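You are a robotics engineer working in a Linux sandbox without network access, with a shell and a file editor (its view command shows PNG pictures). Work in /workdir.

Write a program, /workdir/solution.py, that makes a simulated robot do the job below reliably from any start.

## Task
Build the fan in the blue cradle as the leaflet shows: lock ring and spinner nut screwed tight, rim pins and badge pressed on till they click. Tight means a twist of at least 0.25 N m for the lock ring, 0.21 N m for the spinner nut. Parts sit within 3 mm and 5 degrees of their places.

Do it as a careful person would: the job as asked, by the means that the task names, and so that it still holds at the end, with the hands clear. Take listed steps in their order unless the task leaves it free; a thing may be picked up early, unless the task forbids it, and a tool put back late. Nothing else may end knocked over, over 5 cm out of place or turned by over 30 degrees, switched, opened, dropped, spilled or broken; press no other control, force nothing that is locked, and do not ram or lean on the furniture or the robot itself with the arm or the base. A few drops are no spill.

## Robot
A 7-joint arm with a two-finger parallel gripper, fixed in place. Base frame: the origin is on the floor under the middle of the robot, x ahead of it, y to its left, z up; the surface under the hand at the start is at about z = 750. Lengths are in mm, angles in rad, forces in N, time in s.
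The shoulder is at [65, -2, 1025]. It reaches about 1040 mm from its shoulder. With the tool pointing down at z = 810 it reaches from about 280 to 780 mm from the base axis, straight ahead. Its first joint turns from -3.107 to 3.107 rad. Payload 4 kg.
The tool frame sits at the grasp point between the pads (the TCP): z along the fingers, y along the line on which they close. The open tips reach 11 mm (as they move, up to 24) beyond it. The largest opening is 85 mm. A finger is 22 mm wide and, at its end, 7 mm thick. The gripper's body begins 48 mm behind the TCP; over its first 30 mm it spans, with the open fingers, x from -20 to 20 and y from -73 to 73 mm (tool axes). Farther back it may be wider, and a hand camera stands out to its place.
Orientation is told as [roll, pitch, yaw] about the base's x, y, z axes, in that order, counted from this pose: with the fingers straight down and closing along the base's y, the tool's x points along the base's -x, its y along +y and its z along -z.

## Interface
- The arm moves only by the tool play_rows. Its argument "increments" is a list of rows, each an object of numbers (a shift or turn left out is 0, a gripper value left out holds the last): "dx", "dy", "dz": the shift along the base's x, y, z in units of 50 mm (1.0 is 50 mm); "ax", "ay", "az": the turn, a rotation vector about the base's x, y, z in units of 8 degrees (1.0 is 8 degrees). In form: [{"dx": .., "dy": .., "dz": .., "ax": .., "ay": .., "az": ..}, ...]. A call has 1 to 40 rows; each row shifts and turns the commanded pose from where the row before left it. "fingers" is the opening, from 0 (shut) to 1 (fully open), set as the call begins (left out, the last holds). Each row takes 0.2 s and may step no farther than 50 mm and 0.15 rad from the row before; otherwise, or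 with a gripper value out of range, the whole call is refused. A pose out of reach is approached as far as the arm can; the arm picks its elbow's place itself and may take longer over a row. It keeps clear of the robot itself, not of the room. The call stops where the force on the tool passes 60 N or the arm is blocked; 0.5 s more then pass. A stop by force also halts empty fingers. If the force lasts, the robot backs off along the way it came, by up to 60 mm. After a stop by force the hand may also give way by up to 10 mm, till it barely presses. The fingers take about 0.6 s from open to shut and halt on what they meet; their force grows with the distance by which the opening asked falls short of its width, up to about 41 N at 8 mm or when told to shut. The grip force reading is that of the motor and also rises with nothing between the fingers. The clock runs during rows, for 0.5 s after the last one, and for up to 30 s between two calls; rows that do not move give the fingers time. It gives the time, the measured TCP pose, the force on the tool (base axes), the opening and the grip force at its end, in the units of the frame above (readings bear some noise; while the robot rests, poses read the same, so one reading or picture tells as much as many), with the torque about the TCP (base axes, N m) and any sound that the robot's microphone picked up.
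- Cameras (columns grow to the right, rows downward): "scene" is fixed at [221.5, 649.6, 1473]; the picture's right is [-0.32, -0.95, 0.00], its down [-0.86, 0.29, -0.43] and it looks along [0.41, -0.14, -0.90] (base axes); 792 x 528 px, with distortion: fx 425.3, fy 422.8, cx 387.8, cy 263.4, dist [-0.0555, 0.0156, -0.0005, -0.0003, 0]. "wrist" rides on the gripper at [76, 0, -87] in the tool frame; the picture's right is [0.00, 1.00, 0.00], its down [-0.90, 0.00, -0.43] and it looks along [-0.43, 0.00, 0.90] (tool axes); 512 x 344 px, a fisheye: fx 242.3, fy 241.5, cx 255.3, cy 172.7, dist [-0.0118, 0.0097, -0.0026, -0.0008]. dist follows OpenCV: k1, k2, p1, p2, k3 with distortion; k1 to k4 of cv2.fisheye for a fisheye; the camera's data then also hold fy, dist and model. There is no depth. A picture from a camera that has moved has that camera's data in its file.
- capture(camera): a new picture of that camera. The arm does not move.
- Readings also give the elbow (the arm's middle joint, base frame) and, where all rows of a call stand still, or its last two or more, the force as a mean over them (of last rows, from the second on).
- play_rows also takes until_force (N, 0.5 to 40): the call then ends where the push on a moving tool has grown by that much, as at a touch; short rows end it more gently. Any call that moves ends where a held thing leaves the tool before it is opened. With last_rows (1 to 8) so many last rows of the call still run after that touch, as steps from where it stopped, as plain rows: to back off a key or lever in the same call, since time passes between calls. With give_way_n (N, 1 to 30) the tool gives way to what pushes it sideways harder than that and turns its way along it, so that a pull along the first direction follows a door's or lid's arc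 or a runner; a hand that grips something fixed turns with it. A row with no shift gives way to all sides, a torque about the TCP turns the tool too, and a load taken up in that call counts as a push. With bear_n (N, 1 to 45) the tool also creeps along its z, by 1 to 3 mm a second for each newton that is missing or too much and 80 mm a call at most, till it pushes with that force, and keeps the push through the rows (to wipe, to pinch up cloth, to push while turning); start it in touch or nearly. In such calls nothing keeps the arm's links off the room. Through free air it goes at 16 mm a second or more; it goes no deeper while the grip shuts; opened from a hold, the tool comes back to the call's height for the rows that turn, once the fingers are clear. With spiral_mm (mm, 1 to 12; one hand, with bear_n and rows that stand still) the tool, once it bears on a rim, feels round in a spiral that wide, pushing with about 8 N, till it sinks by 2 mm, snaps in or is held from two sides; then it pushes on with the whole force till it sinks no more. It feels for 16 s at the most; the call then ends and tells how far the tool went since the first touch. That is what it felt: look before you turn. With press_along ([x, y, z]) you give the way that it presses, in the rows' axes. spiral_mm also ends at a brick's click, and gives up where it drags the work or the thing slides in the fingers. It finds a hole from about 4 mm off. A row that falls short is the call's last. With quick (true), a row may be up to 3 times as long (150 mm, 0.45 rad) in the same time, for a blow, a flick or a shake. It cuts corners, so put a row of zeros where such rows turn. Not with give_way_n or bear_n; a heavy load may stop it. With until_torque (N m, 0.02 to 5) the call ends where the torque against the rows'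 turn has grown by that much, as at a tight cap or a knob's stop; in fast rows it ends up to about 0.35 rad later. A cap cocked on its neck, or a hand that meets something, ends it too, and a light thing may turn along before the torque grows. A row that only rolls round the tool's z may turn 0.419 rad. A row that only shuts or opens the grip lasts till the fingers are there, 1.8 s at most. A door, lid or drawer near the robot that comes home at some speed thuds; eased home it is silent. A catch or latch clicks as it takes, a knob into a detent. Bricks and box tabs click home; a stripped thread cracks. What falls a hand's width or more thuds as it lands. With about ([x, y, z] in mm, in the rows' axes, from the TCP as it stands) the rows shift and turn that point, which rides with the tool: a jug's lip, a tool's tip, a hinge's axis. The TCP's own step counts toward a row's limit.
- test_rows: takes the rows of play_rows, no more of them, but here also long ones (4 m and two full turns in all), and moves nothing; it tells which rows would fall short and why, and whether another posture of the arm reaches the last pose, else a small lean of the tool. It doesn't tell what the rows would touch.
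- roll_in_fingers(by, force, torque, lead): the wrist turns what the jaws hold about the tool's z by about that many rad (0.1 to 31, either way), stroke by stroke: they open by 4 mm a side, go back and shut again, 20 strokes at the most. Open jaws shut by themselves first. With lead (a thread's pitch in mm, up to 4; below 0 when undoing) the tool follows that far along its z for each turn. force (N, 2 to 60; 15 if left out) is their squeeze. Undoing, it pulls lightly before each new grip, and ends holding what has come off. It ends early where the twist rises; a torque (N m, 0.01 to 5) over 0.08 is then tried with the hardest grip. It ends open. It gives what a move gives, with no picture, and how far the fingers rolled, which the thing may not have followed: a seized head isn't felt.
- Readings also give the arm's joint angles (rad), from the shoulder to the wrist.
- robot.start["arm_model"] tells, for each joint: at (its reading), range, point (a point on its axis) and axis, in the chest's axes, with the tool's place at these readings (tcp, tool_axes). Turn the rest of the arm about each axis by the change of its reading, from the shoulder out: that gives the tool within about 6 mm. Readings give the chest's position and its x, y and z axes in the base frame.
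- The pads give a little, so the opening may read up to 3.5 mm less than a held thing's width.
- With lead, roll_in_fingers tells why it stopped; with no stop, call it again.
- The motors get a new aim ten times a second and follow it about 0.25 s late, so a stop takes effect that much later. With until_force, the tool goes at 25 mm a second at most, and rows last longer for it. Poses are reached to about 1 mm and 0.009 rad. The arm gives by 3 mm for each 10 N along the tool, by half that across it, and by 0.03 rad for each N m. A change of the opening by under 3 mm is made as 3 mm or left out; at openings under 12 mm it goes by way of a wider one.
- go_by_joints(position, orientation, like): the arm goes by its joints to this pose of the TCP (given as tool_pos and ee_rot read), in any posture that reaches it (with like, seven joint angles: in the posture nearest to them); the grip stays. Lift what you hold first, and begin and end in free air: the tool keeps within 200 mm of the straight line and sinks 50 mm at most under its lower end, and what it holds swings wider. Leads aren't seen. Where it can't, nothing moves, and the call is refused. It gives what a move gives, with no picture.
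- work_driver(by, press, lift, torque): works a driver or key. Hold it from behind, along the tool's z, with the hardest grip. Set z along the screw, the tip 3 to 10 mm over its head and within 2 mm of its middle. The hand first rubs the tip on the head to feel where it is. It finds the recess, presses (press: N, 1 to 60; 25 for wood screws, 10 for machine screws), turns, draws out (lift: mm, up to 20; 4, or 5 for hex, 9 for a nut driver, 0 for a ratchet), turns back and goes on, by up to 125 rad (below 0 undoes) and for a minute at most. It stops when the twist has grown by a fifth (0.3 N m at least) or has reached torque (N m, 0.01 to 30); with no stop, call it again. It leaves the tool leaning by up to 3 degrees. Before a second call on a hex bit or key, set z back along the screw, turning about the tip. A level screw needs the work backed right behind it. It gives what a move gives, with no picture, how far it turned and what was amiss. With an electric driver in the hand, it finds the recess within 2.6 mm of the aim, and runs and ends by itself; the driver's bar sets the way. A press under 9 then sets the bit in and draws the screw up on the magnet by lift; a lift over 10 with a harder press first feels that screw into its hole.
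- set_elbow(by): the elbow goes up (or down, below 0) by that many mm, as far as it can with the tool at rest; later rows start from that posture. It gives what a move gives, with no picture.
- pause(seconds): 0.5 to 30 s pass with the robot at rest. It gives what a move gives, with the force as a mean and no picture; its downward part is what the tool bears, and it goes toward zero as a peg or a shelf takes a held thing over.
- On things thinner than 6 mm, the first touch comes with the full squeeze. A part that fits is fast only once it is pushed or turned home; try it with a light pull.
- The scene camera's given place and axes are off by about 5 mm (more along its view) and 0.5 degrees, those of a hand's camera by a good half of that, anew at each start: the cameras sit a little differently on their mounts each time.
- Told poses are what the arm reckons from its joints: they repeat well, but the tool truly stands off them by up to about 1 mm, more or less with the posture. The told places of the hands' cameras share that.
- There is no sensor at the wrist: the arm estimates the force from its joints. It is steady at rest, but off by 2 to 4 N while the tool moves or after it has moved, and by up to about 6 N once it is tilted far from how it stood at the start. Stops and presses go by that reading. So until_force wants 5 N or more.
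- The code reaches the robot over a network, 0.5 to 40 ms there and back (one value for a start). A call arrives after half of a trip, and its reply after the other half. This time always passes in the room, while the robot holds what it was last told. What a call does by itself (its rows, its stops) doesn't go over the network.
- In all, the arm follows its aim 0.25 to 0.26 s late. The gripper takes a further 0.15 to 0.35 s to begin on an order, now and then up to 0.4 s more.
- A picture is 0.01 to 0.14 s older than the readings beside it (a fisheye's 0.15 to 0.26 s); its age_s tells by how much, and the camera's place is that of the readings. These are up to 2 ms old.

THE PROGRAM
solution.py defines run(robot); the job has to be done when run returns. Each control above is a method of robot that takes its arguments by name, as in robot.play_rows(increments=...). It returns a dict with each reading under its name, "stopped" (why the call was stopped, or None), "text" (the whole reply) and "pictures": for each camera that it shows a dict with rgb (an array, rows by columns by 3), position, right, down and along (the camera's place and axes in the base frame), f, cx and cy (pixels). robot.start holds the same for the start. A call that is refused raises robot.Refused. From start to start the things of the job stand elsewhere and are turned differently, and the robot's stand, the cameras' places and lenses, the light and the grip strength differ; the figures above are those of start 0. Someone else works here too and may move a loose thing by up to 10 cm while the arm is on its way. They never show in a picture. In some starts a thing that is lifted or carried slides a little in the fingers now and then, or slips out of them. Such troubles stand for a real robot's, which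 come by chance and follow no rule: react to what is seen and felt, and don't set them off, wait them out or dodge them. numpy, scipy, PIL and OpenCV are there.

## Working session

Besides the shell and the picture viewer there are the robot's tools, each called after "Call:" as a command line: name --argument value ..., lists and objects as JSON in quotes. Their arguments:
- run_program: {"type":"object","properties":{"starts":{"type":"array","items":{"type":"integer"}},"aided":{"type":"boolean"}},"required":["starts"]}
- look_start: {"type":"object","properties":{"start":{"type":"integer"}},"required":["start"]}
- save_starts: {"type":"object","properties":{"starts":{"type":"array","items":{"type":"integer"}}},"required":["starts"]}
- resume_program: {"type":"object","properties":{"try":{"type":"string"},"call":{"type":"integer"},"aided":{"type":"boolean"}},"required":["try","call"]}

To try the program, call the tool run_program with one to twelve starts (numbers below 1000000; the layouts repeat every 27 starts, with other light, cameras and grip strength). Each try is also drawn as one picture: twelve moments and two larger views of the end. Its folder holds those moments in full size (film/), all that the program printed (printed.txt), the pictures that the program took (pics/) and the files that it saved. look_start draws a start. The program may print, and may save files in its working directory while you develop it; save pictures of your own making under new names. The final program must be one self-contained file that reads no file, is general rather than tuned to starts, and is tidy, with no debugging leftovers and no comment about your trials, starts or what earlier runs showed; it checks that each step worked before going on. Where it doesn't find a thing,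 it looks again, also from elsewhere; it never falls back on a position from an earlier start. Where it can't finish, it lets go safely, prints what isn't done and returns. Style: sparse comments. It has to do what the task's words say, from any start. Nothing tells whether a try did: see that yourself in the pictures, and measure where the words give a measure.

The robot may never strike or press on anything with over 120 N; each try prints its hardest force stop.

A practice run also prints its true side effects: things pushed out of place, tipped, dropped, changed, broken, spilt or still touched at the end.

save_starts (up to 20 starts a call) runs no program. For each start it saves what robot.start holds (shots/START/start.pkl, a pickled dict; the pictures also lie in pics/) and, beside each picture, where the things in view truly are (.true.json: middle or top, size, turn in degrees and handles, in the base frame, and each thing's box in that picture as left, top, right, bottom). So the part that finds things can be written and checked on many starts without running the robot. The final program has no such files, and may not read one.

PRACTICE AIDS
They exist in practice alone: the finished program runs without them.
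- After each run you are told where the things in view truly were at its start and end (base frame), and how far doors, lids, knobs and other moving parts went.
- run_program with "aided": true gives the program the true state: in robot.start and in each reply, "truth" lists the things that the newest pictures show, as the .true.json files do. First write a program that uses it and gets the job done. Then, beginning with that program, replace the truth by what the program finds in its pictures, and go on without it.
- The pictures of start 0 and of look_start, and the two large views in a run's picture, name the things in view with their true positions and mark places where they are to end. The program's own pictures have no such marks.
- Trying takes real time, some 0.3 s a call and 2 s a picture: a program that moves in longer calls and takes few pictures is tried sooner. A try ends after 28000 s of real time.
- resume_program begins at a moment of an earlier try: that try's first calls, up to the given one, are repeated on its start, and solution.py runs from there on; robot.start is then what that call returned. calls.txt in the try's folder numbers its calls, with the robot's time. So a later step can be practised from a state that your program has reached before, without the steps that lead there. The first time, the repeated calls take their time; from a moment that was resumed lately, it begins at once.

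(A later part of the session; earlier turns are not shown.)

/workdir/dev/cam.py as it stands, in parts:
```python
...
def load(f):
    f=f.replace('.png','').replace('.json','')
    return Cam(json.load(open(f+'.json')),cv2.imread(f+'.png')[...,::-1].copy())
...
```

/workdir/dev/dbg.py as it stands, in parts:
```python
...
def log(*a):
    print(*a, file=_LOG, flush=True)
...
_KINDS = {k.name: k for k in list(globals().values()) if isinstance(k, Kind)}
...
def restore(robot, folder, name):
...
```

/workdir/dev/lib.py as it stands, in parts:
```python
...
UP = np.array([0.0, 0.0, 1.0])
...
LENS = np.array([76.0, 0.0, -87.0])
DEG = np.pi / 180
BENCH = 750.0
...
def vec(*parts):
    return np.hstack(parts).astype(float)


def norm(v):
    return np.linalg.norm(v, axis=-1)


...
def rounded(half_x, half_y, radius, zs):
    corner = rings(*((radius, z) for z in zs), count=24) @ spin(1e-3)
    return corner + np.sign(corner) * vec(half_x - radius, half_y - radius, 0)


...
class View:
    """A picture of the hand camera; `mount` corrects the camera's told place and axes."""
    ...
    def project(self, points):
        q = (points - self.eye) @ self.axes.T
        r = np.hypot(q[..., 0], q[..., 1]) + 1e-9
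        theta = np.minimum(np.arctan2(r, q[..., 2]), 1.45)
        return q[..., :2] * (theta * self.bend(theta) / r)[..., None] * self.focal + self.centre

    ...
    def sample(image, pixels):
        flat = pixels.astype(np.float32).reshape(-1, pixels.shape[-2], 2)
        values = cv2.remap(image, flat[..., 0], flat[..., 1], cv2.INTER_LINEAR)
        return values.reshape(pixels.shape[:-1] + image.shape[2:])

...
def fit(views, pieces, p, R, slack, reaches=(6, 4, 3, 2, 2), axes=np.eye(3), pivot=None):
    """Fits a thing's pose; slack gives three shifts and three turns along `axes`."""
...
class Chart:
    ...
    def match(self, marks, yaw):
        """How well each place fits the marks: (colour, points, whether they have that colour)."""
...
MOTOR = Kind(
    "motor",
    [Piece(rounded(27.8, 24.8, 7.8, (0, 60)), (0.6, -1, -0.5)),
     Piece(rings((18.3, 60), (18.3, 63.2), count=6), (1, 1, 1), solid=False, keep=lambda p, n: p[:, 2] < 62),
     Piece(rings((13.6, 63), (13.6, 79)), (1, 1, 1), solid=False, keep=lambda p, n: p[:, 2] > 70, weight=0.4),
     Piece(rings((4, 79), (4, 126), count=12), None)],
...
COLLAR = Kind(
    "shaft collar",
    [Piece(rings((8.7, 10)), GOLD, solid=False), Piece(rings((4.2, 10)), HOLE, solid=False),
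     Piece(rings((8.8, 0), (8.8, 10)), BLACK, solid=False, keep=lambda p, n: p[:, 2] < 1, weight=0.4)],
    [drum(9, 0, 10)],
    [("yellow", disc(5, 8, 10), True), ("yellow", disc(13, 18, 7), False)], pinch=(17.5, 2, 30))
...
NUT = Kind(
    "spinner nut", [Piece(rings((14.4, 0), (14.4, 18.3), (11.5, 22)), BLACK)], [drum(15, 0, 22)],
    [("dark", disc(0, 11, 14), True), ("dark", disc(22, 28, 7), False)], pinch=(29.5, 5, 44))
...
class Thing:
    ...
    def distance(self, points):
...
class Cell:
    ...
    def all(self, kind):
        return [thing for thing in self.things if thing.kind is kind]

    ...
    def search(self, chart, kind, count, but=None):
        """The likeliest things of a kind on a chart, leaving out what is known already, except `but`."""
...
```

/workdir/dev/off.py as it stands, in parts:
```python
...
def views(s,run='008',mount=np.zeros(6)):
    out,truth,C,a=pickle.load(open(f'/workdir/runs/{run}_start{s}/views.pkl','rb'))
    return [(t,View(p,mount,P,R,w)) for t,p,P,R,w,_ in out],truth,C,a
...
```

Call:
run_program --starts '[78,79,80,81,82,83,84,85,86,87]' --aided true

```text
start 78: the program ran to its end; ended at 725 s after 485 calls; force stops 0; side effects: none; picture: runs/063_start78/film.png
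truly, at the start (base frame, mm): fan motor middle [536.0, 385.0, 813.0], turned -138.0 degrees; dished rear guard middle [105.0, 512.0, 772.0], turned -44.0 degrees; shaft collar middle [540.0, 303.0, 755.0], turned -123.0 degrees; small impeller middle [434.0, 683.0, 761.0], turned 109.0 degrees; small front guard middle [592.0, -5.0, 782.0], turned 106.0 degrees; lock ring middle [449.0, 223.0, 757.0], turned -40.0 degrees; spinner nut middle [530.0, 207.0, 761.0], turned 133.0 degrees; centre badge middle [260.0, 599.0, 755.0], turned 12.0 degrees; rim pin middle [346.0, 478.0, 756.0], turned -114.0 degrees; rim pin middle [273.0, 414.0, 756.0], turned 76.0 degrees; rim pin middle [298.0, 292.0, 756.0], turned -22.0 degrees; rim pin middle [492.0, 280.0, 756.0], turned 39.0 degrees; rim pin middle [421.0, 108.0, 756.0], turned 0.0 degrees; rim pin middle [584.0, 287.0, 756.0], turned 135.0 degrees
truly, at the end (base frame, mm): fan motor middle [471.0, 458.0, 775.0], turned 136.0 degrees; dished rear guard middle [105.0, 512.0, 772.0], turned -44.0 degrees; shaft collar middle [540.0, 303.0, 755.0], turned -123.0 degrees; small impeller middle [434.0, 683.0, 761.0], turned 109.0 degrees; small front guard middle [592.0, -5.0, 782.0], turned 106.0 degrees; lock ring middle [449.0, 223.0, 757.0], turned -40.0 degrees; spinner nut middle [530.0, 207.0, 761.0], turned 133.0 degrees; centre badge middle [260.0, 599.0, 755.0], turned 12.0 degrees; rim pin middle [242.0, 252.0, 766.0], turned 120.0 degrees; rim pin middle [314.0, 180.0, 766.0], turned 15.0 degrees; rim pin middle [218.0, 277.0, 766.0], turned 44.0 degrees; rim pin middle [290.0, 205.0, 766.0], turned -90.0 degrees; rim pin middle [266.0, 228.0, 766.0], turned 59.0 degrees; rim pin middle [194.0, 300.0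, 766.0], turned 77.0 degrees; leaflet middle [709.0, 453.0, 883.0], turned -53.0 degrees
Stopped: the motor was not found. Not done: motor, racking the last pins, clearing the cradle's surroundings, rear guard, lock ring, shaft collar, impeller, spinner nut, front guard, rim pin 1, rim pin 2, rim pin 3, rim pin 4, rim pin 5, rim pin 6, badge.

start 79: the program ran to its end; ended at 698 s after 435 calls; force stops 0; side effects: none; picture: runs/063_start79/film.png
truly, at the start (base frame, mm): fan motor middle [582.0, 207.0, 813.0], turned 91.0 degrees; dished rear guard middle [289.0, 465.0, 772.0], turned -53.0 degrees; shaft collar middle [635.0, 156.0, 755.0], turned -36.0 degrees; small impeller middle [561.0, 673.0, 761.0], turned 47.0 degrees; small front guard middle [766.0, -19.0, 782.0], turned 86.0 degrees; lock ring middle [959.0, 150.0, 757.0], turned -180.0 degrees; spinner nut middle [686.0, 328.0, 761.0], turned 130.0 degrees; centre badge middle [469.0, 535.0, 755.0], turned -96.0 degrees; rim pin middle [532.0, 460.0, 756.0], turned 84.0 degrees; rim pin middle [441.0, 284.0, 756.0], turned -130.0 degrees; rim pin middle [686.0, 261.0, 756.0], turned -90.0 degrees; rim pin middle [574.0, 417.0, 756.0], turned -105.0 degrees; rim pin middle [565.0, 104.0, 756.0], turned 24.0 degrees; rim pin middle [432.0, 332.0, 756.0], turned -143.0 degrees
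truly, at the end (base frame, mm): fan motor middle [570.0, 307.0, 814.0], turned 135.0 degrees; dished rear guard middle [289.0, 465.0, 772.0], turned -53.0 degrees; shaft collar middle [635.0, 156.0, 755.0], turned -36.0 degrees; small impeller middle [561.0, 673.0, 761.0], turned 47.0 degrees; small front guard middle [766.0, -19.0, 782.0], turned 86.0 degrees; lock ring middle [959.0, 150.0, 757.0], turned -180.0 degrees; spinner nut middle [686.0, 328.0, 761.0], turned 130.0 degrees; centre badge middle [469.0, 535.0, 755.0], turned -96.0 degrees; rim pin middle [395.0, 242.0, 766.0], turned -28.0 degrees; rim pin middle [467.0, 169.0, 766.0], turned 28.0 degrees; rim pin middle [371.0, 265.0, 766.0], turned 62.0 degrees; rim pin middle [443.0, 193.0, 766.0], turned -63.0 degrees; rim pin middle [419.0, 217.0, 766.0], turned 46.0 degrees; rim pin middle [491.0, 145.0, 766.0], turned -42.0 degrees; leaflet middle [801.0, 419.0, 883.0], turned -50.0 degrees
Stopped: the motor was not found. Not done: motor, racking the last pins, clearing the cradle's surroundings, rear guard, lock ring, shaft collar, impeller, spinner nut, front guard, rim pin 1, rim pin 2, rim pin 3, rim pin 4, rim pin 5, rim pin 6, badge.

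start 80: the program ran to its end; ended at 792 s after 490 calls; force stops 0; side effects: none; picture: runs/063_start80/film.png
truly, at the start (base frame, mm): fan motor middle [544.0, -32.0, 813.0], turned -69.0 degrees; dished rear guard middle [340.0, 630.0, 772.0], turned -90.0 degrees; shaft collar middle [608.0, 9.0, 755.0], turned -17.0 degrees; small impeller middle [555.0, 532.0, 761.0], turned -87.0 degrees; small front guard middle [338.0, -26.0, 782.0], turned 91.0 degrees; lock ring middle [299.0, 198.0, 757.0], turned -92.0 degrees; spinner nut middle [515.0, 146.0, 761.0], turned -98.0 degrees; centre badge middle [547.0, 683.0, 755.0], turned -133.0 degrees; rim pin middle [417.0, 270.0, 760.0], turned -91.0 degrees; rim pin middle [519.0, 404.0, 756.0], turned -130.0 degrees; rim pin middle [284.0, 417.0, 756.0], turned 110.0 degrees; rim pin middle [404.0, 464.0, 756.0], turned -57.0 degrees; rim pin middle [235.0, 478.0, 756.0], turned 67.0 degrees; rim pin middle [404.0, 196.0, 756.0], turned -151.0 degrees; leaflet middle [762.0, 251.0, 883.0], turned -88.0 degrees
truly, at the end (base frame, mm): fan motor middle [420.0, 309.0, 819.0], turned -90.0 degrees; dished rear guard middle [340.0, 630.0, 772.0], turned -90.0 degrees; shaft collar middle [608.0, 9.0, 755.0], turned -17.0 degrees; small impeller middle [555.0, 532.0, 761.0], turned -87.0 degrees; small front guard middle [338.0, -26.0, 782.0], turned 91.0 degrees; lock ring middle [299.0, 198.0, 757.0], turned -92.0 degrees; spinner nut middle [515.0, 146.0, 761.0], turned -98.0 degrees; centre badge middle [547.0, 683.0, 755.0], turned -133.0 degrees; rim pin middle [250.0, 323.0, 766.0], turned 47.0 degrees; rim pin middle [250.0, 390.0, 766.0], turned 75.0 degrees; rim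 pin middle [250.0, 425.0, 766.0], turned 75.0 degrees; rim pin middle [250.0, 255.0, 766.0], turned 46.0 degrees; rim pin middle [250.0, 357.0, 766.0], turned 74.0 degrees
Stopped: the motor was not found. Not done: motor, racking the last pins, clearing the cradle's surroundings, rear guard, lock ring, shaft collar, impeller, spinner nut, front guard, rim pin 1, rim pin 2, rim pin 3, rim pin 4, rim pin 5, rim pin 6, badge.

start 81: the program ran to its end; ended at 745 s after 482 calls; force stops 0; side effects: none; picture: runs/063_start81/film.png
truly, at the start (base frame, mm): fan motor middle [633.0, 340.0, 813.0], turned -141.0 degrees; dished rear guard middle [307.0, 426.0, 772.0], turned -44.0 degrees; shaft collar middle [525.0, 111.0, 755.0], turned -116.0 degrees; small impeller middle [549.0, 592.0, 761.0], turned -59.0 degrees; small front guard middle [748.0, 6.0, 782.0], turned -40.0 degrees; lock ring middle [831.0, 182.0, 757.0], turned -7.0 degrees; spinner nut middle [645.0, 136.0, 761.0], turned -137.0 degrees; centre badge middle [328.0, 650.0, 755.0], turned -169.0 degrees; rim pin middle [485.0, 340.0, 756.0], turned 3.0 degrees; rim pin middle [451.0, 171.0, 756.0], turned -159.0 degrees; rim pin middle [434.0, 241.0, 756.0], turned -93.0 degrees; rim pin middle [499.0, 163.0, 756.0], turned -110.0 degrees; rim pin middle [356.0, 231.0, 756.0], turned -62.0 degrees; rim pin middle [703.0, 188.0, 756.0], turned 32.0 degrees
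truly, at the end (base frame, mm): fan motor middle [552.0, 255.0, 823.0], turned -45.0 degrees; dished rear guard middle [307.0, 426.0, 772.0], turned -44.0 degrees; shaft collar middle [525.0, 111.0, 755.0], turned -116.0 degrees; small impeller middle [549.0, 592.0, 761.0], turned -59.0 degrees; small front guard middle [748.0, 6.0, 782.0], turned -40.0 degrees; lock ring middle [831.0, 182.0, 757.0], turned -7.0 degrees; spinner nut middle [645.0, 136.0, 761.0], turned -137.0 degrees; centre badge middle [328.0, 650.0, 755.0], turned -169.0 degrees; rim pin middle [396.0, 170.0, 766.0], turned -1.0 degrees; rim pin middle [372.0, 194.0, 766.0], turned 16.0 degrees; rim pin middle [419.0, 147.0, 766.0], turned 29.0 degrees; rim pin middle [468.0, 98.0, 766.0], turned 31.0 degrees; rim pin middle [492.0, 74.0, 766.0], turned 0.0 degrees; rim pin middle [443.0, 122.0, 766.0], turned 122.0 degrees; leaflet middle [900.0, 342.0, 883.0], turned -46.0 degrees
Stopped: the motor was not found. Not done: motor, racking the last pins, clearing the cradle's surroundings, rear guard, lock ring, shaft collar, impeller, spinner nut, front guard, rim pin 1, rim pin 2, rim pin 3, rim pin 4, rim pin 5, rim pin 6, badge.

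start 82: the program ran to its end; ended at 796 s after 520 calls; force stops 0; side effects: none; picture: runs/063_start82/film.png
truly, at the start (base frame, mm): fan motor middle [479.0, 226.0, 813.0], turned -83.0 degrees; dished rear guard middle [184.0, 509.0, 772.0], turned -45.0 degrees; shaft collar middle [598.0, 376.0, 755.0], turned 100.0 degrees; small impeller middle [419.0, 646.0, 761.0], turned -25.0 degrees; small front guard middle [639.0, 22.0, 782.0], turned 125.0 degrees; lock ring middle [608.0, 286.0, 757.0], turned -70.0 degrees; spinner nut middle [735.0, 277.0, 761.0], turned -102.0 degrees; centre badge middle [264.0, 769.0, 755.0], turned 121.0 degrees; rim pin middle [386.0, 461.0, 756.0], turned -16.0 degrees; rim pin middle [532.0, 470.0, 756.0], turned 42.0 degrees; rim pin middle [476.0, 133.0, 756.0], turned -151.0 degrees; rim pin middle [208.0, 290.0, 756.0], turned -30.0 degrees; rim pin middle [346.0, 337.0, 756.0], turned -140.0 degrees; rim pin middle [563.0, 416.0, 756.0], turned 68.0 degrees; leaflet middle [750.0, 495.0, 883.0], turned -42.0 degrees
truly, at the end (base frame, mm): fan motor middle [446.0, 361.0, 823.0], turned 135.0 degrees; dished rear guard middle [358.0, 434.0, 795.0], turned -82.0 degrees; shaft collar middle [598.0, 199.0, 755.0], turned 87.0 degrees; small impeller middle [419.0, 646.0, 761.0], turned -25.0 degrees; small front guard middle [639.0, 22.0, 782.0], turned 125.0 degrees; lock ring middle [633.0, 273.0, 757.0], turned -70.0 degrees; spinner nut middle [735.0, 277.0, 761.0], turned -102.0 degrees; centre badge middle [264.0, 769.0, 755.0], turned 121.0 degrees; rim pin middle [385.0, 180.0, 766.0], turned -29.0 degrees; rim pin middle [338.0, 228.0, 766.0], turned -31.0 degrees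; rim pin middle [313.0, 253.0, 766.0], turned 60.0 degrees; rim pin middle [290.0, 277.0, 766.0], turned 62.0 degrees; rim pin middle [265.0, 300.0, 766.0], turned 31.0 degrees; rim pin middle [361.0, 204.0, 766.0], turned 32.0 degrees
Stopped: the rear guard was not found. Not done: rear guard, lock ring, shaft collar, impeller, spinner nut, front guard, rim pin 1, rim pin 2, rim pin 3, rim pin 4, rim pin 5, rim pin 6, badge.

start 83: the program ran to its end; ended at 836 s after 508 calls; force stops 0; side effects: none; picture: runs/063_start83/film.png
truly, at the start (base frame, mm): fan motor middle [419.0, 474.0, 813.0], turned -123.0 degrees; dished rear guard middle [94.0, 535.0, 772.0], turned -40.0 degrees; shaft collar middle [452.0, 326.0, 755.0], turned -129.0 degrees; small impeller middle [337.0, 745.0, 761.0], turned -77.0 degrees; small front guard middle [511.0, 105.0, 782.0], turned 5.0 degrees; lock ring middle [597.0, 379.0, 757.0], turned -45.0 degrees; spinner nut middle [713.0, 224.0, 761.0], turned 94.0 degrees; centre badge middle [112.0, 763.0, 755.0], turned 113.0 degrees; rim pin middle [479.0, 378.0, 756.0], turned 27.0 degrees; rim pin middle [229.0, 409.0, 756.0], turned 145.0 degrees; rim pin middle [326.0, 272.0, 756.0], turned 59.0 degrees; rim pin middle [277.0, 174.0, 756.0], turned 18.0 degrees; rim pin middle [493.0, 459.0, 756.0], turned -100.0 degrees; rim pin middle [265.0, 301.0, 756.0], turned -94.0 degrees
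truly, at the end (base frame, mm): fan motor middle [447.0, 477.0, 775.0], turned -37.0 degrees; dished rear guard middle [94.0, 535.0, 772.0], turned -40.0 degrees; shaft collar middle [452.0, 326.0, 755.0], turned -129.0 degrees; small impeller middle [337.0, 745.0, 761.0], turned -77.0 degrees; small front guard middle [511.0, 105.0, 782.0], turned 5.0 degrees; lock ring middle [597.0, 379.0, 757.0], turned -45.0 degrees; spinner nut middle [713.0, 224.0, 761.0], turned 94.0 degrees; centre badge middle [112.0, 763.0, 755.0], turned 113.0 degrees; rim pin middle [230.0, 264.0, 766.0], turned -45.0 degrees; rim pin middle [207.0, 287.0, 766.0], turned 43.0 degrees; rim pin middle [279.0, 216.0, 766.0], turned 62.0 degrees; rim pin middle [183.0, 312.0, 766.0], turned 177.0 degrees; rim pin middle [255.0, 239.0, 766.0], turned 45.0 degrees; rim pin middle [159.0, 335.0, 766.0], turned 30.0 degrees
Stopped: the motor was not found. Not done: motor, racking the last pins, clearing the cradle's surroundings, rear guard, lock ring, shaft collar, impeller, spinner nut, front guard, rim pin 1, rim pin 2, rim pin 3, rim pin 4, rim pin 5, rim pin 6, badge.

start 84: the program ran to its end; ended at 719 s after 437 calls; force stops 0; side effects: none; picture: runs/063_start84/film.png
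truly, at the start (base frame, mm): fan motor middle [608.0, 35.0, 813.0], turned 24.0 degrees; dished rear guard middle [384.0, 496.0, 772.0], turned -86.0 degrees; shaft collar middle [534.0, -56.0, 755.0], turned 74.0 degrees; small impeller middle [662.0, 418.0, 761.0], turned -165.0 degrees; small front guard middle [380.0, -103.0, 782.0], turned -95.0 degrees; lock ring middle [457.0, -338.0, 757.0], turned -27.0 degrees; spinner nut middle [656.0, -236.0, 761.0], turned -29.0 degrees; centre badge middle [569.0, 598.0, 755.0], turned -90.0 degrees; rim pin middle [346.0, 169.0, 756.0], turned 23.0 degrees; rim pin middle [488.0, 81.0, 756.0], turned 102.0 degrees; rim pin middle [379.0, 306.0, 756.0], turned -139.0 degrees; rim pin middle [439.0, 339.0, 756.0], turned 156.0 degrees; rim pin middle [625.0, 133.0, 756.0], turned -105.0 degrees; rim pin middle [536.0, 50.0, 756.0], turned 109.0 degrees; leaflet middle [789.0, 76.0, 883.0], turned -85.0 degrees
truly, at the end (base frame, mm): fan motor middle [470.0, 190.0, 823.0], turned -90.0 degrees; dished rear guard middle [384.0, 496.0, 772.0], turned -86.0 degrees; shaft collar middle [534.0, -56.0, 755.0], turned 74.0 degrees; small impeller middle [662.0, 418.0, 761.0], turned -165.0 degrees; small front guard middle [380.0, -103.0, 782.0], turned -95.0 degrees; lock ring middle [457.0, -338.0, 757.0], turned -27.0 degrees; spinner nut middle [656.0, -236.0, 761.0], turned -29.0 degrees; centre badge middle [569.0, 598.0, 755.0], turned -90.0 degrees; rim pin middle [300.0, 139.0, 766.0], turned 42.0 degrees; rim pin middle [300.0, 241.0, 766.0], turned 22.0 degrees; rim pin middle [300.0, 173.0, 766.0], turned 61.0 degrees; rim pin middle [301.0, 207.0, 766.0], turned 73.0 degrees; rim pin middle [300.0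, 105.0, 766.0], turned -62.0 degrees; rim pin middle [300.0, 275.0, 766.0], turned 59.0 degrees
Stopped: the motor was not found. Not done: motor, racking the last pins, clearing the cradle's surroundings, rear guard, lock ring, shaft collar, impeller, spinner nut, front guard, rim pin 1, rim pin 2, rim pin 3, rim pin 4, rim pin 5, rim pin 6, badge.

start 85: the program ran to its end; ended at 663 s after 428 calls; force stops 0; side effects: none; picture: runs/063_start85/film.png
truly, at the start (base frame, mm): fan motor middle [531.0, 333.0, 813.0], turned 136.0 degrees; dished rear guard middle [116.0, 547.0, 772.0], turned -46.0 degrees; shaft collar middle [873.0, 188.0, 755.0], turned -180.0 degrees; small impeller middle [380.0, 688.0, 761.0], turned -28.0 degrees; small front guard middle [644.0, 147.0, 782.0], turned 42.0 degrees; lock ring middle [462.0, 529.0, 757.0], turned -120.0 degrees; spinner nut middle [769.0, 19.0, 761.0], turned -70.0 degrees; centre badge middle [223.0, 860.0, 755.0], turned 122.0 degrees; rim pin middle [308.0, 338.0, 756.0], turned 113.0 degrees; rim pin middle [327.0, 292.0, 756.0], turned 19.0 degrees; rim pin middle [451.0, 266.0, 756.0], turned -5.0 degrees; rim pin middle [553.0, 480.0, 756.0], turned -101.0 degrees; rim pin middle [388.0, 236.0, 756.0], turned 166.0 degrees; rim pin middle [303.0, 451.0, 756.0], turned 176.0 degrees
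truly, at the end (base frame, mm): fan motor middle [411.0, 396.0, 823.0], turned 135.0 degrees; dished rear guard middle [116.0, 547.0, 772.0], turned -46.0 degrees; shaft collar middle [873.0, 188.0, 755.0], turned -180.0 degrees; small impeller middle [380.0, 688.0, 761.0], turned -28.0 degrees; small front guard middle [644.0, 147.0, 782.0], turned 42.0 degrees; lock ring middle [462.0, 529.0, 757.0], turned -120.0 degrees; spinner nut middle [769.0, 19.0, 761.0], turned -70.0 degrees; centre badge middle [223.0, 860.0, 755.0], turned 122.0 degrees; rim pin middle [230.0, 336.0, 766.0], turned -164.0 degrees; rim pin middle [350.0, 216.0, 766.0], turned 11.0 degrees; rim pin middle [253.0, 312.0, 766.0], turned 45.0 degrees; rim pin middle [326.0, 240.0, 766.0], turned 151.0 degrees; rim pin middle [302.0, 264.0, 766.0], turned 47.0 degrees; rim pin middle [278.0, 288.0, 766.0], turned 149.0 degrees
Stopped: the motor was not found. Not done: motor, racking the last pins, clearing the cradle's surroundings, rear guard, lock ring, shaft collar, impeller, spinner nut, front guard, rim pin 1, rim pin 2, rim pin 3, rim pin 4, rim pin 5, rim pin 6, badge.

start 86: the program ran to its end; ended at 681 s after 423 calls; force stops 0; side effects: none; picture: runs/063_start86/film.png
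truly, at the start (base frame, mm): fan motor middle [706.0, 152.0, 813.0], turned 150.0 degrees; dished rear guard middle [97.0, 571.0, 772.0], turned -49.0 degrees; shaft collar middle [644.0, 238.0, 755.0], turned -97.0 degrees; small impeller middle [308.0, 694.0, 761.0], turned -47.0 degrees; small front guard middle [542.0, 59.0, 782.0], turned -141.0 degrees; lock ring middle [510.0, 433.0, 757.0], turned -53.0 degrees; spinner nut middle [513.0, 295.0, 761.0], turned -132.0 degrees; centre badge middle [178.0, 768.0, 755.0], turned 12.0 degrees; rim pin middle [226.0, 448.0, 756.0], turned -36.0 degrees; rim pin middle [286.0, 473.0, 756.0], turned 98.0 degrees; rim pin middle [288.0, 287.0, 756.0], turned -116.0 degrees; rim pin middle [208.0, 386.0, 756.0], turned -80.0 degrees; rim pin middle [449.0, 506.0, 756.0], turned 150.0 degrees; rim pin middle [559.0, 345.0, 756.0], turned -156.0 degrees
truly, at the end (base frame, mm): fan motor middle [547.0, 411.0, 775.0], turned 173.0 degrees; dished rear guard middle [97.0, 571.0, 772.0], turned -49.0 degrees; shaft collar middle [644.0, 238.0, 755.0], turned -97.0 degrees; small impeller middle [308.0, 694.0, 761.0], turned -47.0 degrees; small front guard middle [542.0, 59.0, 782.0], turned -141.0 degrees; lock ring middle [511.0, 435.0, 757.0], turned -47.0 degrees; spinner nut middle [513.0, 295.0, 761.0], turned -132.0 degrees; centre badge middle [178.0, 768.0, 755.0], turned 12.0 degrees; rim pin middle [291.0, 204.0, 766.0], turned -180.0 degrees; rim pin middle [195.0, 300.0, 766.0], turned 75.0 degrees; rim pin middle [218.0, 276.0, 766.0], turned 78.0 degrees; rim pin middle [314.0, 180.0, 766.0], turned 42.0 degrees; rim pin middle [243.0, 252.0, 766.0], turned 120.0 degrees; rim pin middle [266.0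, 229.0, 766.0], turned 27.0 degrees
Stopped: the motor was not found. Not done: motor, racking the last pins, clearing the cradle's surroundings, rear guard, lock ring, shaft collar, impeller, spinner nut, front guard, rim pin 1, rim pin 2, rim pin 3, rim pin 4, rim pin 5, rim pin 6, badge.

start 87: the program ran to its end; ended at 667 s after 416 calls; force stops 0; side effects: none; picture: runs/063_start87/film.png
truly, at the start (base frame, mm): fan motor middle [467.0, 510.0, 813.0], turned 70.0 degrees; dished rear guard middle [133.0, 540.0, 772.0], turned -46.0 degrees; shaft collar middle [649.0, 391.0, 755.0], turned 141.0 degrees; small impeller middle [398.0, 780.0, 761.0], turned -67.0 degrees; small front guard middle [556.0, 88.0, 782.0], turned 71.0 degrees; lock ring middle [661.0, 301.0, 757.0], turned 68.0 degrees; spinner nut middle [758.0, 159.0, 761.0], turned 65.0 degrees; centre badge middle [169.0, 787.0, 755.0], turned 56.0 degrees; rim pin middle [390.0, 564.0, 756.0], turned 18.0 degrees; rim pin middle [594.0, 446.0, 756.0], turned 39.0 degrees; rim pin middle [525.0, 342.0, 756.0], turned 135.0 degrees; rim pin middle [276.0, 371.0, 756.0], turned -157.0 degrees; rim pin middle [332.0, 418.0, 760.0], turned 138.0 degrees; rim pin middle [512.0, 448.0, 756.0], turned -161.0 degrees
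truly, at the end (base frame, mm): fan motor middle [410.0, 396.0, 823.0], turned -45.0 degrees; dished rear guard middle [133.0, 540.0, 772.0], turned -46.0 degrees; shaft collar middle [649.0, 391.0, 755.0], turned 141.0 degrees; small impeller middle [398.0, 780.0, 761.0], turned -67.0 degrees; small front guard middle [556.0, 88.0, 782.0], turned 71.0 degrees; lock ring middle [661.0, 301.0, 757.0], turned 68.0 degrees; spinner nut middle [758.0, 159.0, 761.0], turned 65.0 degrees; centre badge middle [169.0, 787.0, 755.0], turned 56.0 degrees; rim pin middle [278.0, 288.0, 766.0], turned 150.0 degrees; rim pin middle [326.0, 240.0, 766.0], turned 149.0 degrees; rim pin middle [254.0, 312.0, 766.0], turned 61.0 degrees; rim pin middle [350.0, 216.0, 766.0], turned 17.0 degrees; rim pin middle [301.0, 264.0, 766.0], turned 60.0 degrees; rim pin middle [230.0, 335.0, 766.0], turned 105.0 degrees
Stopped: the motor was not found. Not done: motor, racking the last pins, clearing the cradle's surroundings, rear guard, lock ring, shaft collar, impeller, spinner nut, front guard, rim pin 1, rim pin 2, rim pin 3, rim pin 4, rim pin 5, rim pin 6, badge.
```

```bash
cd /workdir && grep -hE "DROP|LANDED|LIES" runs/063*/log.txt | sed -E 's/ +/ /g' | grep -v "rim pin" | grep -v LANDED | cut -c1-100 | paste - - | head -30; cat dev/dbg.py
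```

```text
 DROP motor@[105.2 -73. 53.6]y62t0 12 14	 LIES fan motor [124.3 -97.7 63. ] -131.0 tilt 0
 DROP motor@[ 59.6 -39.6 52.9]y-2t0 8 14	 LIES fan motor [136.3 0.5 25. ] 136.0 tilt 90
 LIES fan motor [ -62.2 -104.7 63. ] 91.0 tilt 0	 DROP motor@[ -9.5 -19. 53.2]y-233t0 6 7
 LIES fan motor [ 0. -25.5 64. ] 135.0 tilt 62	 DROP motor@[ 0.7 -0.4 54.4]y-270t0 11 11
 LIES fan motor [ -0.1 -31.1 69. ] -90.0 tilt 55	 DROP motor@[ 0.1 -0.3 54.3]y-225t0 14 14
 LIES fan motor [ 0.6 -0.6 73. ] -45.0 tilt 0	 DROP shaft collar@[ 22.6 -199. 39.7]y-0t0 4 6
 LIES shaft collar [ -6. -222.4 5. ] 87.0 tilt 0	 DROP rear guard@[-62.8 258.6 152.9]y7t0 4 11
 LIES dished rear guard [-30.8 192.7 22. ] -64.0 tilt 0	 DROP rear guard@[-21. 162.1 151.7]y48t0 4 9
 LIES dished rear guard [ -9.6 113.5 45. ] -82.0 tilt 22	 DROP motor@[51.2 -0.1 53.7]y-261t0 7 12
 LIES fan motor [133. -18.8 25. ] -37.0 tilt 90	 DROP motor@[ 0.3 -0.5 54.3]y-90t0 16 16
 LIES fan motor [-0.2 0.2 73. ] -90.0 tilt 0	 DROP motor@[-0.6 -1.8 54.1]y-225t0 5 5
 LIES fan motor [ 0.5 -0.6 73. ] 135.0 tilt 0	 DROP motor@[ 71.9 -153.2 54.7]y-218t0 7 12
 LIES fan motor [157.8 -86.1 25. ] 173.0 tilt 90	 DROP motor@[-0.4 -0.6 52.5]y-45t0 17 17
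 LIES fan motor [-0.8 0.3 73. ] -45.0 tilt 0	


# ==== dev helpers
import pickle as _pk, time as _time, json as _json, os as _os, traceback as _tb
np.set_printoptions(precision=2, suppress=True, linewidth=200)
_LOG = open('log.txt', 'w')
def log(*a):
    print(*a, file=_LOG, flush=True)
def dump(name, obj):
    _pk.dump(obj, open(name + '.pkl', 'wb'))
_KEYS = ('time', 'tool_pos', 'ee_rot', 'force', 'wrist_torque', 'width', 'grip_force', 'joint angles', 'elbow', 'chest position', 'chest axes', 'truth')
class Spy:
    def __init__(self, robot, n=0):
        self._r, self.n, self.start, self.Refused = robot, n, robot.start, robot.Refused
        self.truth = robot.start.get('truth'); self.last = robot.start
    def __getattr__(self, name):
        f = getattr(self._r, name)
        def call(**k):
            self.n += 1
            try: r = f(**k)
            except self.Refused as e:
                log(f'  #{self.n} {name} REFUSED {e}'); raise
            if r.get('truth'): self.truth = r['truth']
            if 'tool_pos' in r: self.last = r
            extra = [l for l in r['text'].split('\n') if l.split(':')[0] not in _KEYS and not l.startswith(('mean force', 'picture', 'wrist', 'scene', 'joints allow'))]
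            opts = {a: (round(b, 2) if isinstance(b, float) else b) for a, b in k.items() if a not in ('increments', 'like', 'position', 'orientation')}
            if name != 'capture' and (name != 'pause' or extra):
                log(f"  #{self.n} {name[:4]}{len(k.get('increments', ''))or''} {opts or ''} t{r.get('time')} p{r.get('tool_pos')} f{r.get('mean force', r.get('force'))} m{r.get('wrist_torque')} q{[round(x, 1) for x in r.get('joint angles', [])[:3]]} w{r.get('width')} g{r.get('grip_force')}", ' | '.join(extra)[:400])
            return r
        return call
_KINDS = {k.name: k for k in list(globals().values()) if isinstance(k, Kind)}
class _P(_pk.Pickler):
    def persistent_id(self, o):
        if isinstance(o, Kind): return o.name
        if isinstance(o, Spy): return '@robot'
class _U(_pk.Unpickler):
    def persistent_load(self, i): return self.robot if i == '@robot' else _KINDS[i]
    def find_class(self, m, n): return globals()[n] if n in globals() and isinstance(globals()[n], type) else super().find_class(m, n)
def _flat(o, seen):
    if isinstance(o, Kind): return ('@kind', o.name)
    if isinstance(o, Spy): return ('@robot',)
    if isinstance(o, View): return None
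    if isinstance(o, tuple) and o and o[0] is Trouble: return ('@mishaps',)
    if type(o).__name__ in globals() and hasattr(o, '__dict__') and not isinstance(o, np.ndarray):
        if id(o) not in seen:
            seen[id(o)] = None; seen[id(o)] = (type(o).__name__, {k: _flat(v, seen) for k, v in o.__dict__.items()})
        return ('@obj', id(o))
    if isinstance(o, list): return [_flat(v, seen) for v in o]
    if isinstance(o, dict): return {k: _flat(v, seen) for k, v in o.items() if k not in ('pictures',) and not isinstance(k, Kind)}
    return o
def checkpoint(job, name):
    seen = {}; root = _flat(job, seen)
    dump('ck_' + name, (root, seen, job.robot.n, job.robot.last['time'])); log(f'== checkpoint {name} call {job.robot.n} t={job.robot.last["time"]}')
def restore(robot, folder, name):
    root, seen, n, t = _pk.load(open(f'/workdir/runs/{folder}/ck_{name}.pkl', 'rb'))
    spy = Spy(robot, n); objs = {i: object.__new__(globals()[c]) for i, (c, _) in seen.items()}
    def un(o):
        if isinstance(o, tuple) and o and isinstance(o[0], str):
            if o[0] == '@kind': return _KINDS[o[1]]
            if o[0] == '@robot': return spy
            if o[0] == '@mishaps': return Trouble, robot.Refused
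            if o[0] == '@obj': return objs[o[1]]
        if isinstance(o, list): return [un(v) for v in o]
        if isinstance(o, dict): return {k: un(v) for k, v in o.items()}
        return o
    for i, (c, d) in seen.items(): objs[i].__dict__.update(un(d))
    log('restored', name, n, t, robot.start.get('time'))
    return un(root)
_shot = [0]
def snap(view, items, tag, scale=2):
    im = cv2.resize(np.clip(view.rgb[..., ::-1], 0, 255).astype(np.uint8), None, fx=scale, fy=scale, interpolation=cv2.INTER_CUBIC)
    for pieces, p, R in items:
        m = edge_matches(view, pieces, p, R, 2)
        for a, b in zip(view.project(m[:, :3] @ R.T + p), m):
            ok = b[7] > .5 and abs((a - b[3:5]) @ b[5:7]) < .9
            cv2.circle(im, tuple(np.round(((a + .5) * scale - .5) * 8).astype(int)), 6, (0, 0, 255) if ok else (255, 0, 255), -1, cv2.LINE_AA, 3)
    _shot[0] += 1
    cv2.imwrite(f's{_shot[0]:02d}_{tag.replace(" ", "_")}.jpg', im)
```

```bash
cd /workdir && python -c "
import json; print(json.load(open('shots/1/pics/000_scene.true.json'))['things'][0]); import glob; print(open(sorted(glob.glob('runs/063_start78/pics/*wrist.json'))[5]).read()[:900])"; cat > dev/cases.py <<'E'
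# close-up pairs after each drop
import sys,glob,re,json,pickle,os; sys.path.insert(0,'/workdir/dev')
import numpy as np, cv2
def pairs(folder):
    calls=[l.split() for l in open(folder+'/calls.txt') if l[0].isdigit()]
    caps=[int(c[0]) for c in calls if c[3]=='capture']
    fs=sorted(glob.glob(folder+'/pics/*wrist.png'), key=lambda f:int(f.split('/')[-1].split('_')[0]))[1:]
    pic=dict(zip(caps,fs)); L=open(folder+'/log.txt').read().split('\n'); n=0; ck=None; out=[]
    for i,l in enumerate(L):
        m=re.match(r'  #(\d+)',l); n=int(m[1]) if m else n
        if l.startswith('== check'): ck=l.split()[2]
        if 'DROP' in l and 'rim pin' not in l:
            lies=[k for k in L[i:i+80] if 'LIES' in k][:1]
            c=[x for x in caps if x>n][1:6]; out.append((folder,ck,l.strip(),lies and lies[0].strip(),[pic[x] for x in c]))
    return out
if __name__=='__main__':
    C=[c for f in sorted(glob.glob('/workdir/runs/'+sys.argv[1]+'*')) for c in pairs(f) if not c[3].endswith('tilt 0')]
    ims=[np.vstack([cv2.imread(f)[20:324,66:446] for f in c[4][:2]]) for c in C]
    ims+=[ims[0]*0]*(-len(ims)%3)
    cv2.imwrite('/workdir/view/a.png',np.vstack([np.hstack(ims[i:i+3]) for i in range(0,len(ims),3)]))
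    for c in C: print(c[0][-7:],c[3])
E
python dev/cases.py 063
```

```text
{'name': 'fan motor', 'centre': [479.0, 226.0, 813.0], 'size': [56.0, 50.0, 126.0], 'yaw': -83.0, 'tilt': 0, 'foot_top_z': [750.0, 876.0], 'box': [260, 176, 289, 217]}
{"position": [324.5, 238.5, 1000.9], "right": [-1.0, -0.0049, 0.0008], "down": [-0.0041, 0.9009, 0.4338], "along": [-0.0028, 0.4338, -0.9009], "f": 242.3, "cx": 255.3, "cy": 172.7, "fy": 241.5, "dist": [-0.0118, 0.0097, -0.0026, -0.0008], "model": "fisheye", "age_s": 0.202}
start78 LIES fan motor [136.3   0.5  25. ] 136.0 tilt 90
start79 LIES fan motor [  0.  -25.5  64. ] 135.0 tilt 62
start80 LIES fan motor [ -0.1 -31.1  69. ] -90.0 tilt 55
start82 LIES dished rear guard [ -9.6 113.5  45. ] -82.0 tilt 22
start83 LIES fan motor [133.  -18.8  25. ] -37.0 tilt 90
start86 LIES fan motor [157.8 -86.1  25. ] 173.0 tilt 90
```

View /workdir/view/a.png

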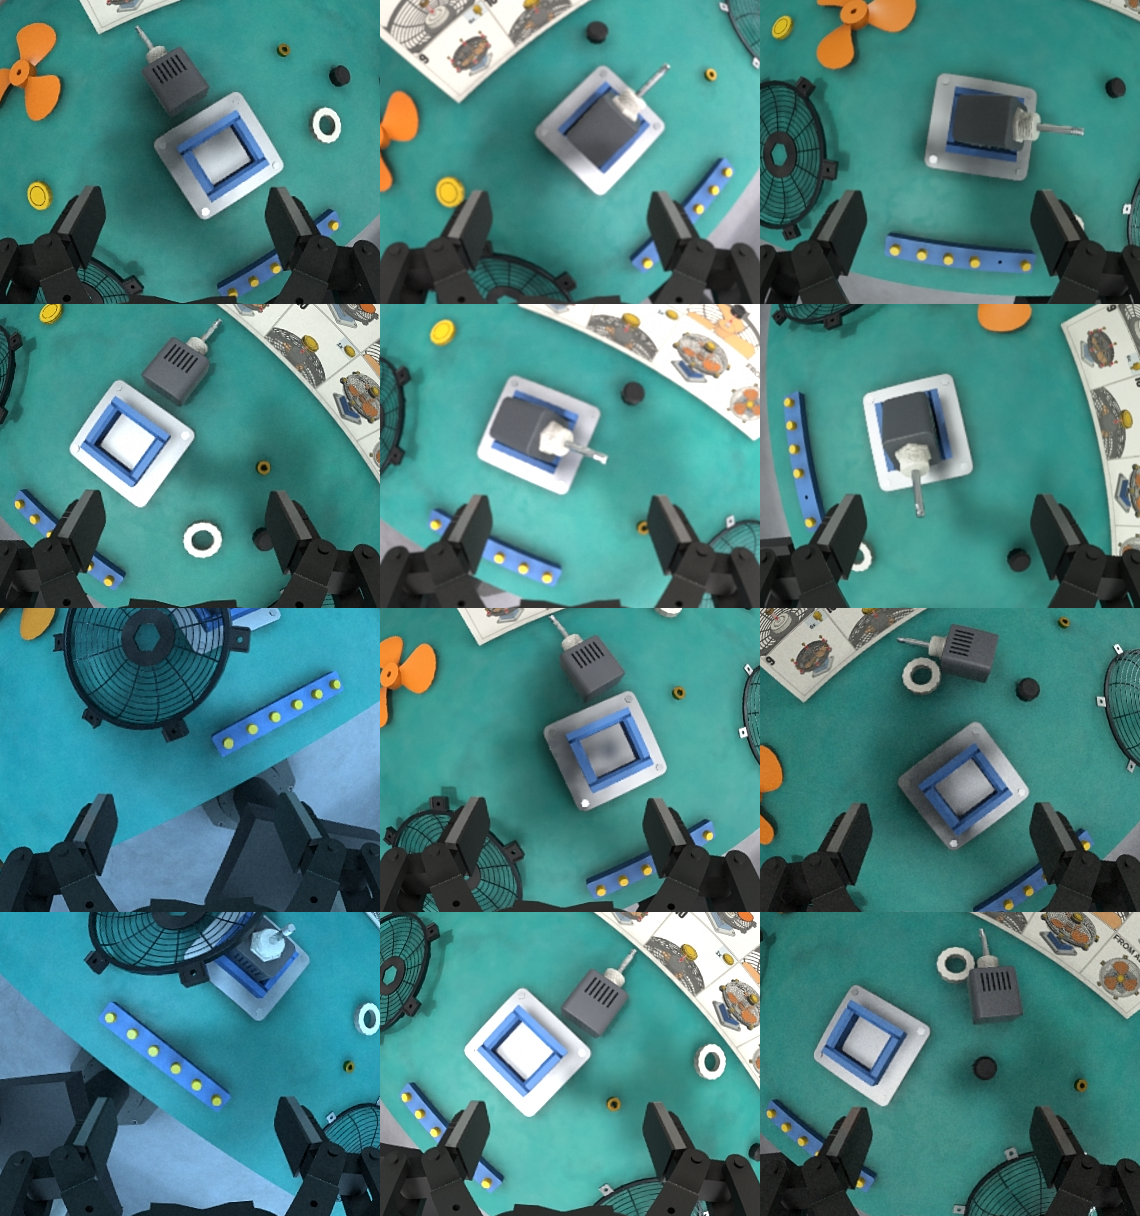

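```bash
cd /workdir && cat > dev/hunt.py <<'E'
def colour_fit(views, marks, places, turns, blur):
    """How well the marks' colours are met, for many poses at once."""
    score = 1.0
    for colour, points, wanted in marks:
        points = places[:, None] + points[np.linspace(0, len(points) - 1, 29).astype(int)] @ turns.transpose(0, 2, 1)
        total, seen = 0, 3
        for view in views:
            pixels = view.project(points)
            total = total + view.sample(cv2.GaussianBlur(view.colour(colour), (0, 0), blur) * view.clear, pixels).sum(1)
            seen = seen + view.sample(view.clear, pixels).sum(1)
        share = total / np.maximum(seen, 50)
        score = score * (share if wanted else 1 - share)
    return score


def hunt(views, kind, place, allowed):
    """Things in any attitude round a place, with how well they fit the pictures."""
    chance, lift = np.random.default_rng(0), kind.middle * UP
    marks = [(colour, points - lift, wanted) for colour, points, wanted in kind.marks + EXTRA.get(kind, [])]
    places = vec(place[:2], BENCH) + chance.uniform((-170, -170, 5), (170, 170, 180), (20000, 3))
    turns = Rotation.from_euler("zyz", chance.uniform(0, (6.3, STEEP.get(kind, 0.7), 6.3), (20000, 3))).as_matrix()
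    best = np.argsort(-colour_fit(views, marks, places, turns, 4) * allowed(places))[:100]
    for spread in np.geomspace(14, 0.8, 16):
        steps = chance.normal(0, spread, (100, 40, 6)) * (np.arange(40) > 0)[:, None]
        places = (places[best, None] + steps[..., :3]).reshape(-1, 3)
        turns = Rotation.from_rotvec(steps[..., 3:].reshape(-1, 3) / max(kind.radius, 40)).as_matrix() @ turns[best].repeat(40, 0)
        scores = colour_fit(views, marks, places, turns, spread / 4) * allowed(places)
        best = scores.reshape(100, 40).argmax(1) + 40 * np.arange(100)
    for i in sorted(best, key=lambda i: -scores[i])[:30]:
        p, R, quality = fit(views, kind.pieces, places[i] - turns[i] @ lift, turns[i], (6, 6, 8, 0.2, 0.2, 0.2), (8, 6, 4, 3, 2, 2), pivot=places[i])
        yield scores[i], quality, Thing(kind, p, R)
EXTRA = {MOTOR: [("dark", rounded(24, 21, 5, (4, 30)), True)]}
STEEP = {MOTOR: 1.7, NUT: 1.7, COLLAR: 1.7}
E
cat > dev/t_hunt.py <<'E'
import sys,os,time; os.chdir('/tmp'); sys.path.insert(0,'/workdir/dev')
from cases import *
exec(open('/workdir/dev/lib.py').read()); exec(open('/workdir/dev/dbg.py').read()); exec(open('/workdir/dev/hunt.py').read())
class Rb: start={}; Refused=Exception
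CAM=np.array([[0,1,0],[-0.9009,0,-0.4339],[-0.4339,0,0.9009]])
def load(f,mount):
    j=json.load(open(f[:-3]+'json')); j['rgb']=cv2.imread(f)[...,::-1]
    A=np.array([j[k] for k in('right','down','along')]); R=A.T@CAM
    return View(j,mount,vec(j['position'])-R@LENS,R,85)
for folder in sorted(glob.glob('/workdir/runs/063*')):
  for _,ck,drop,lies,fs in pairs(folder):
    if len(fs)<5 or ' 63. ]' in lies or 'collar' in lies or '22. ]' in lies: continue
    job=restore(Rb,folder.split('/')[-1],ck); c=job.cradle; views=[load(f,job.mount) for f in fs]
    kind=_KINDS[re.search('DROP (.*)@',drop)[1]]; place=c.p+c.R@vec([float(x) for x in re.search(r'\[(.*)\]',drop)[1].split()])
    t=time.time(); others=[o for o in job.things if o.kind is not kind and o.loose]
    allowed=lambda P:(P[:,2]>BENCH+4)&(np.min([o.distance(P) for o in others],0)>0)
    F=sorted(hunt(views[:int(sys.argv[1])],kind,place,allowed),key=lambda f:-f[0]*f[1])
    print(folder[-7:],lies,'%.1fs'%(time.time()-t))
    shown=[]
    for s,q,th in F:
        m=th.p+th.R[:,2]*kind.height/2
        if all(norm(m-x)>5 for x in shown) and len(shown)<2: shown.append(m); print('     %.2f %.2f'%(s,q),((m-c.p)@c.R).round(1),'tilt %.0f'%(th.tilt/DEG),'n',sum(norm(o.p-th.p)<4 for _,_,o in F))
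E
cat src/*.py > dev/lib.py; OMP_NUM_THREADS=1 python dev/t_hunt.py 5
```

```text
start78 LIES fan motor [136.3   0.5  25. ] 136.0 tilt 90 3.7s
     0.79 0.62 [136.9   0.8  25.1] tilt 89 n 4
     0.78 0.40 [137.7   3.6  32.4] tilt 79 n 5
start79 LIES fan motor [  0.  -25.5  64. ] 135.0 tilt 62 4.0s
     0.75 0.56 [ -1.5 -26.5  64.6] tilt 61 n 14
     0.57 0.47 [-31.7   8.8  51.7] tilt 85 n 1
start80 LIES fan motor [ -0.1 -31.1  69. ] -90.0 tilt 55 4.0s
     0.80 0.48 [ -0.7 -31.   68.7] tilt 56 n 28
start81 LIES fan motor [ 0.6 -0.6 73. ] -45.0 tilt 0 3.8s
     0.70 0.52 [ 0.6  0.2 74.2] tilt 7 n 9
start82 LIES dished rear guard [ -9.6 113.5  45. ] -82.0 tilt 22 6.1s
     0.61 0.73 [-10.1 113.   43.9] tilt 22 n 11
     0.17 0.19 [ 2.2 99.3 41.3] tilt 32 n 13
start83 LIES fan motor [133.  -18.8  25. ] -37.0 tilt 90 3.7s
     0.79 0.61 [133.3 -18.5  25.1] tilt 89 n 6
     0.55 0.56 [ 67.9 -27.6  23.9] tilt 91 n 5
start84 LIES fan motor [-0.2  0.2 73. ] -90.0 tilt 0 3.8s
     0.67 0.51 [ 0.1 -0.2 74.2] tilt 7 n 7
     0.62 0.36 [-0.6 -3.1 79.4] tilt 10 n 1
start85 LIES fan motor [ 0.5 -0.6 73. ] 135.0 tilt 0 3.8s
     0.67 0.52 [ 0.1  0.1 74.7] tilt 7 n 5
start86 LIES fan motor [157.8 -86.1  25. ] 173.0 tilt 90 3.7s
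     0.73 0.69 [157.8 -86.3  25.2] tilt 89 n 21
     0.66 0.40 [158.  -84.3  30.6] tilt 83 n 24
start87 LIES fan motor [-0.8  0.3 73. ] -45.0 tilt 0 3.8s
     0.65 0.54 [-2.1  0.4 76.4] tilt 9 n 14
```

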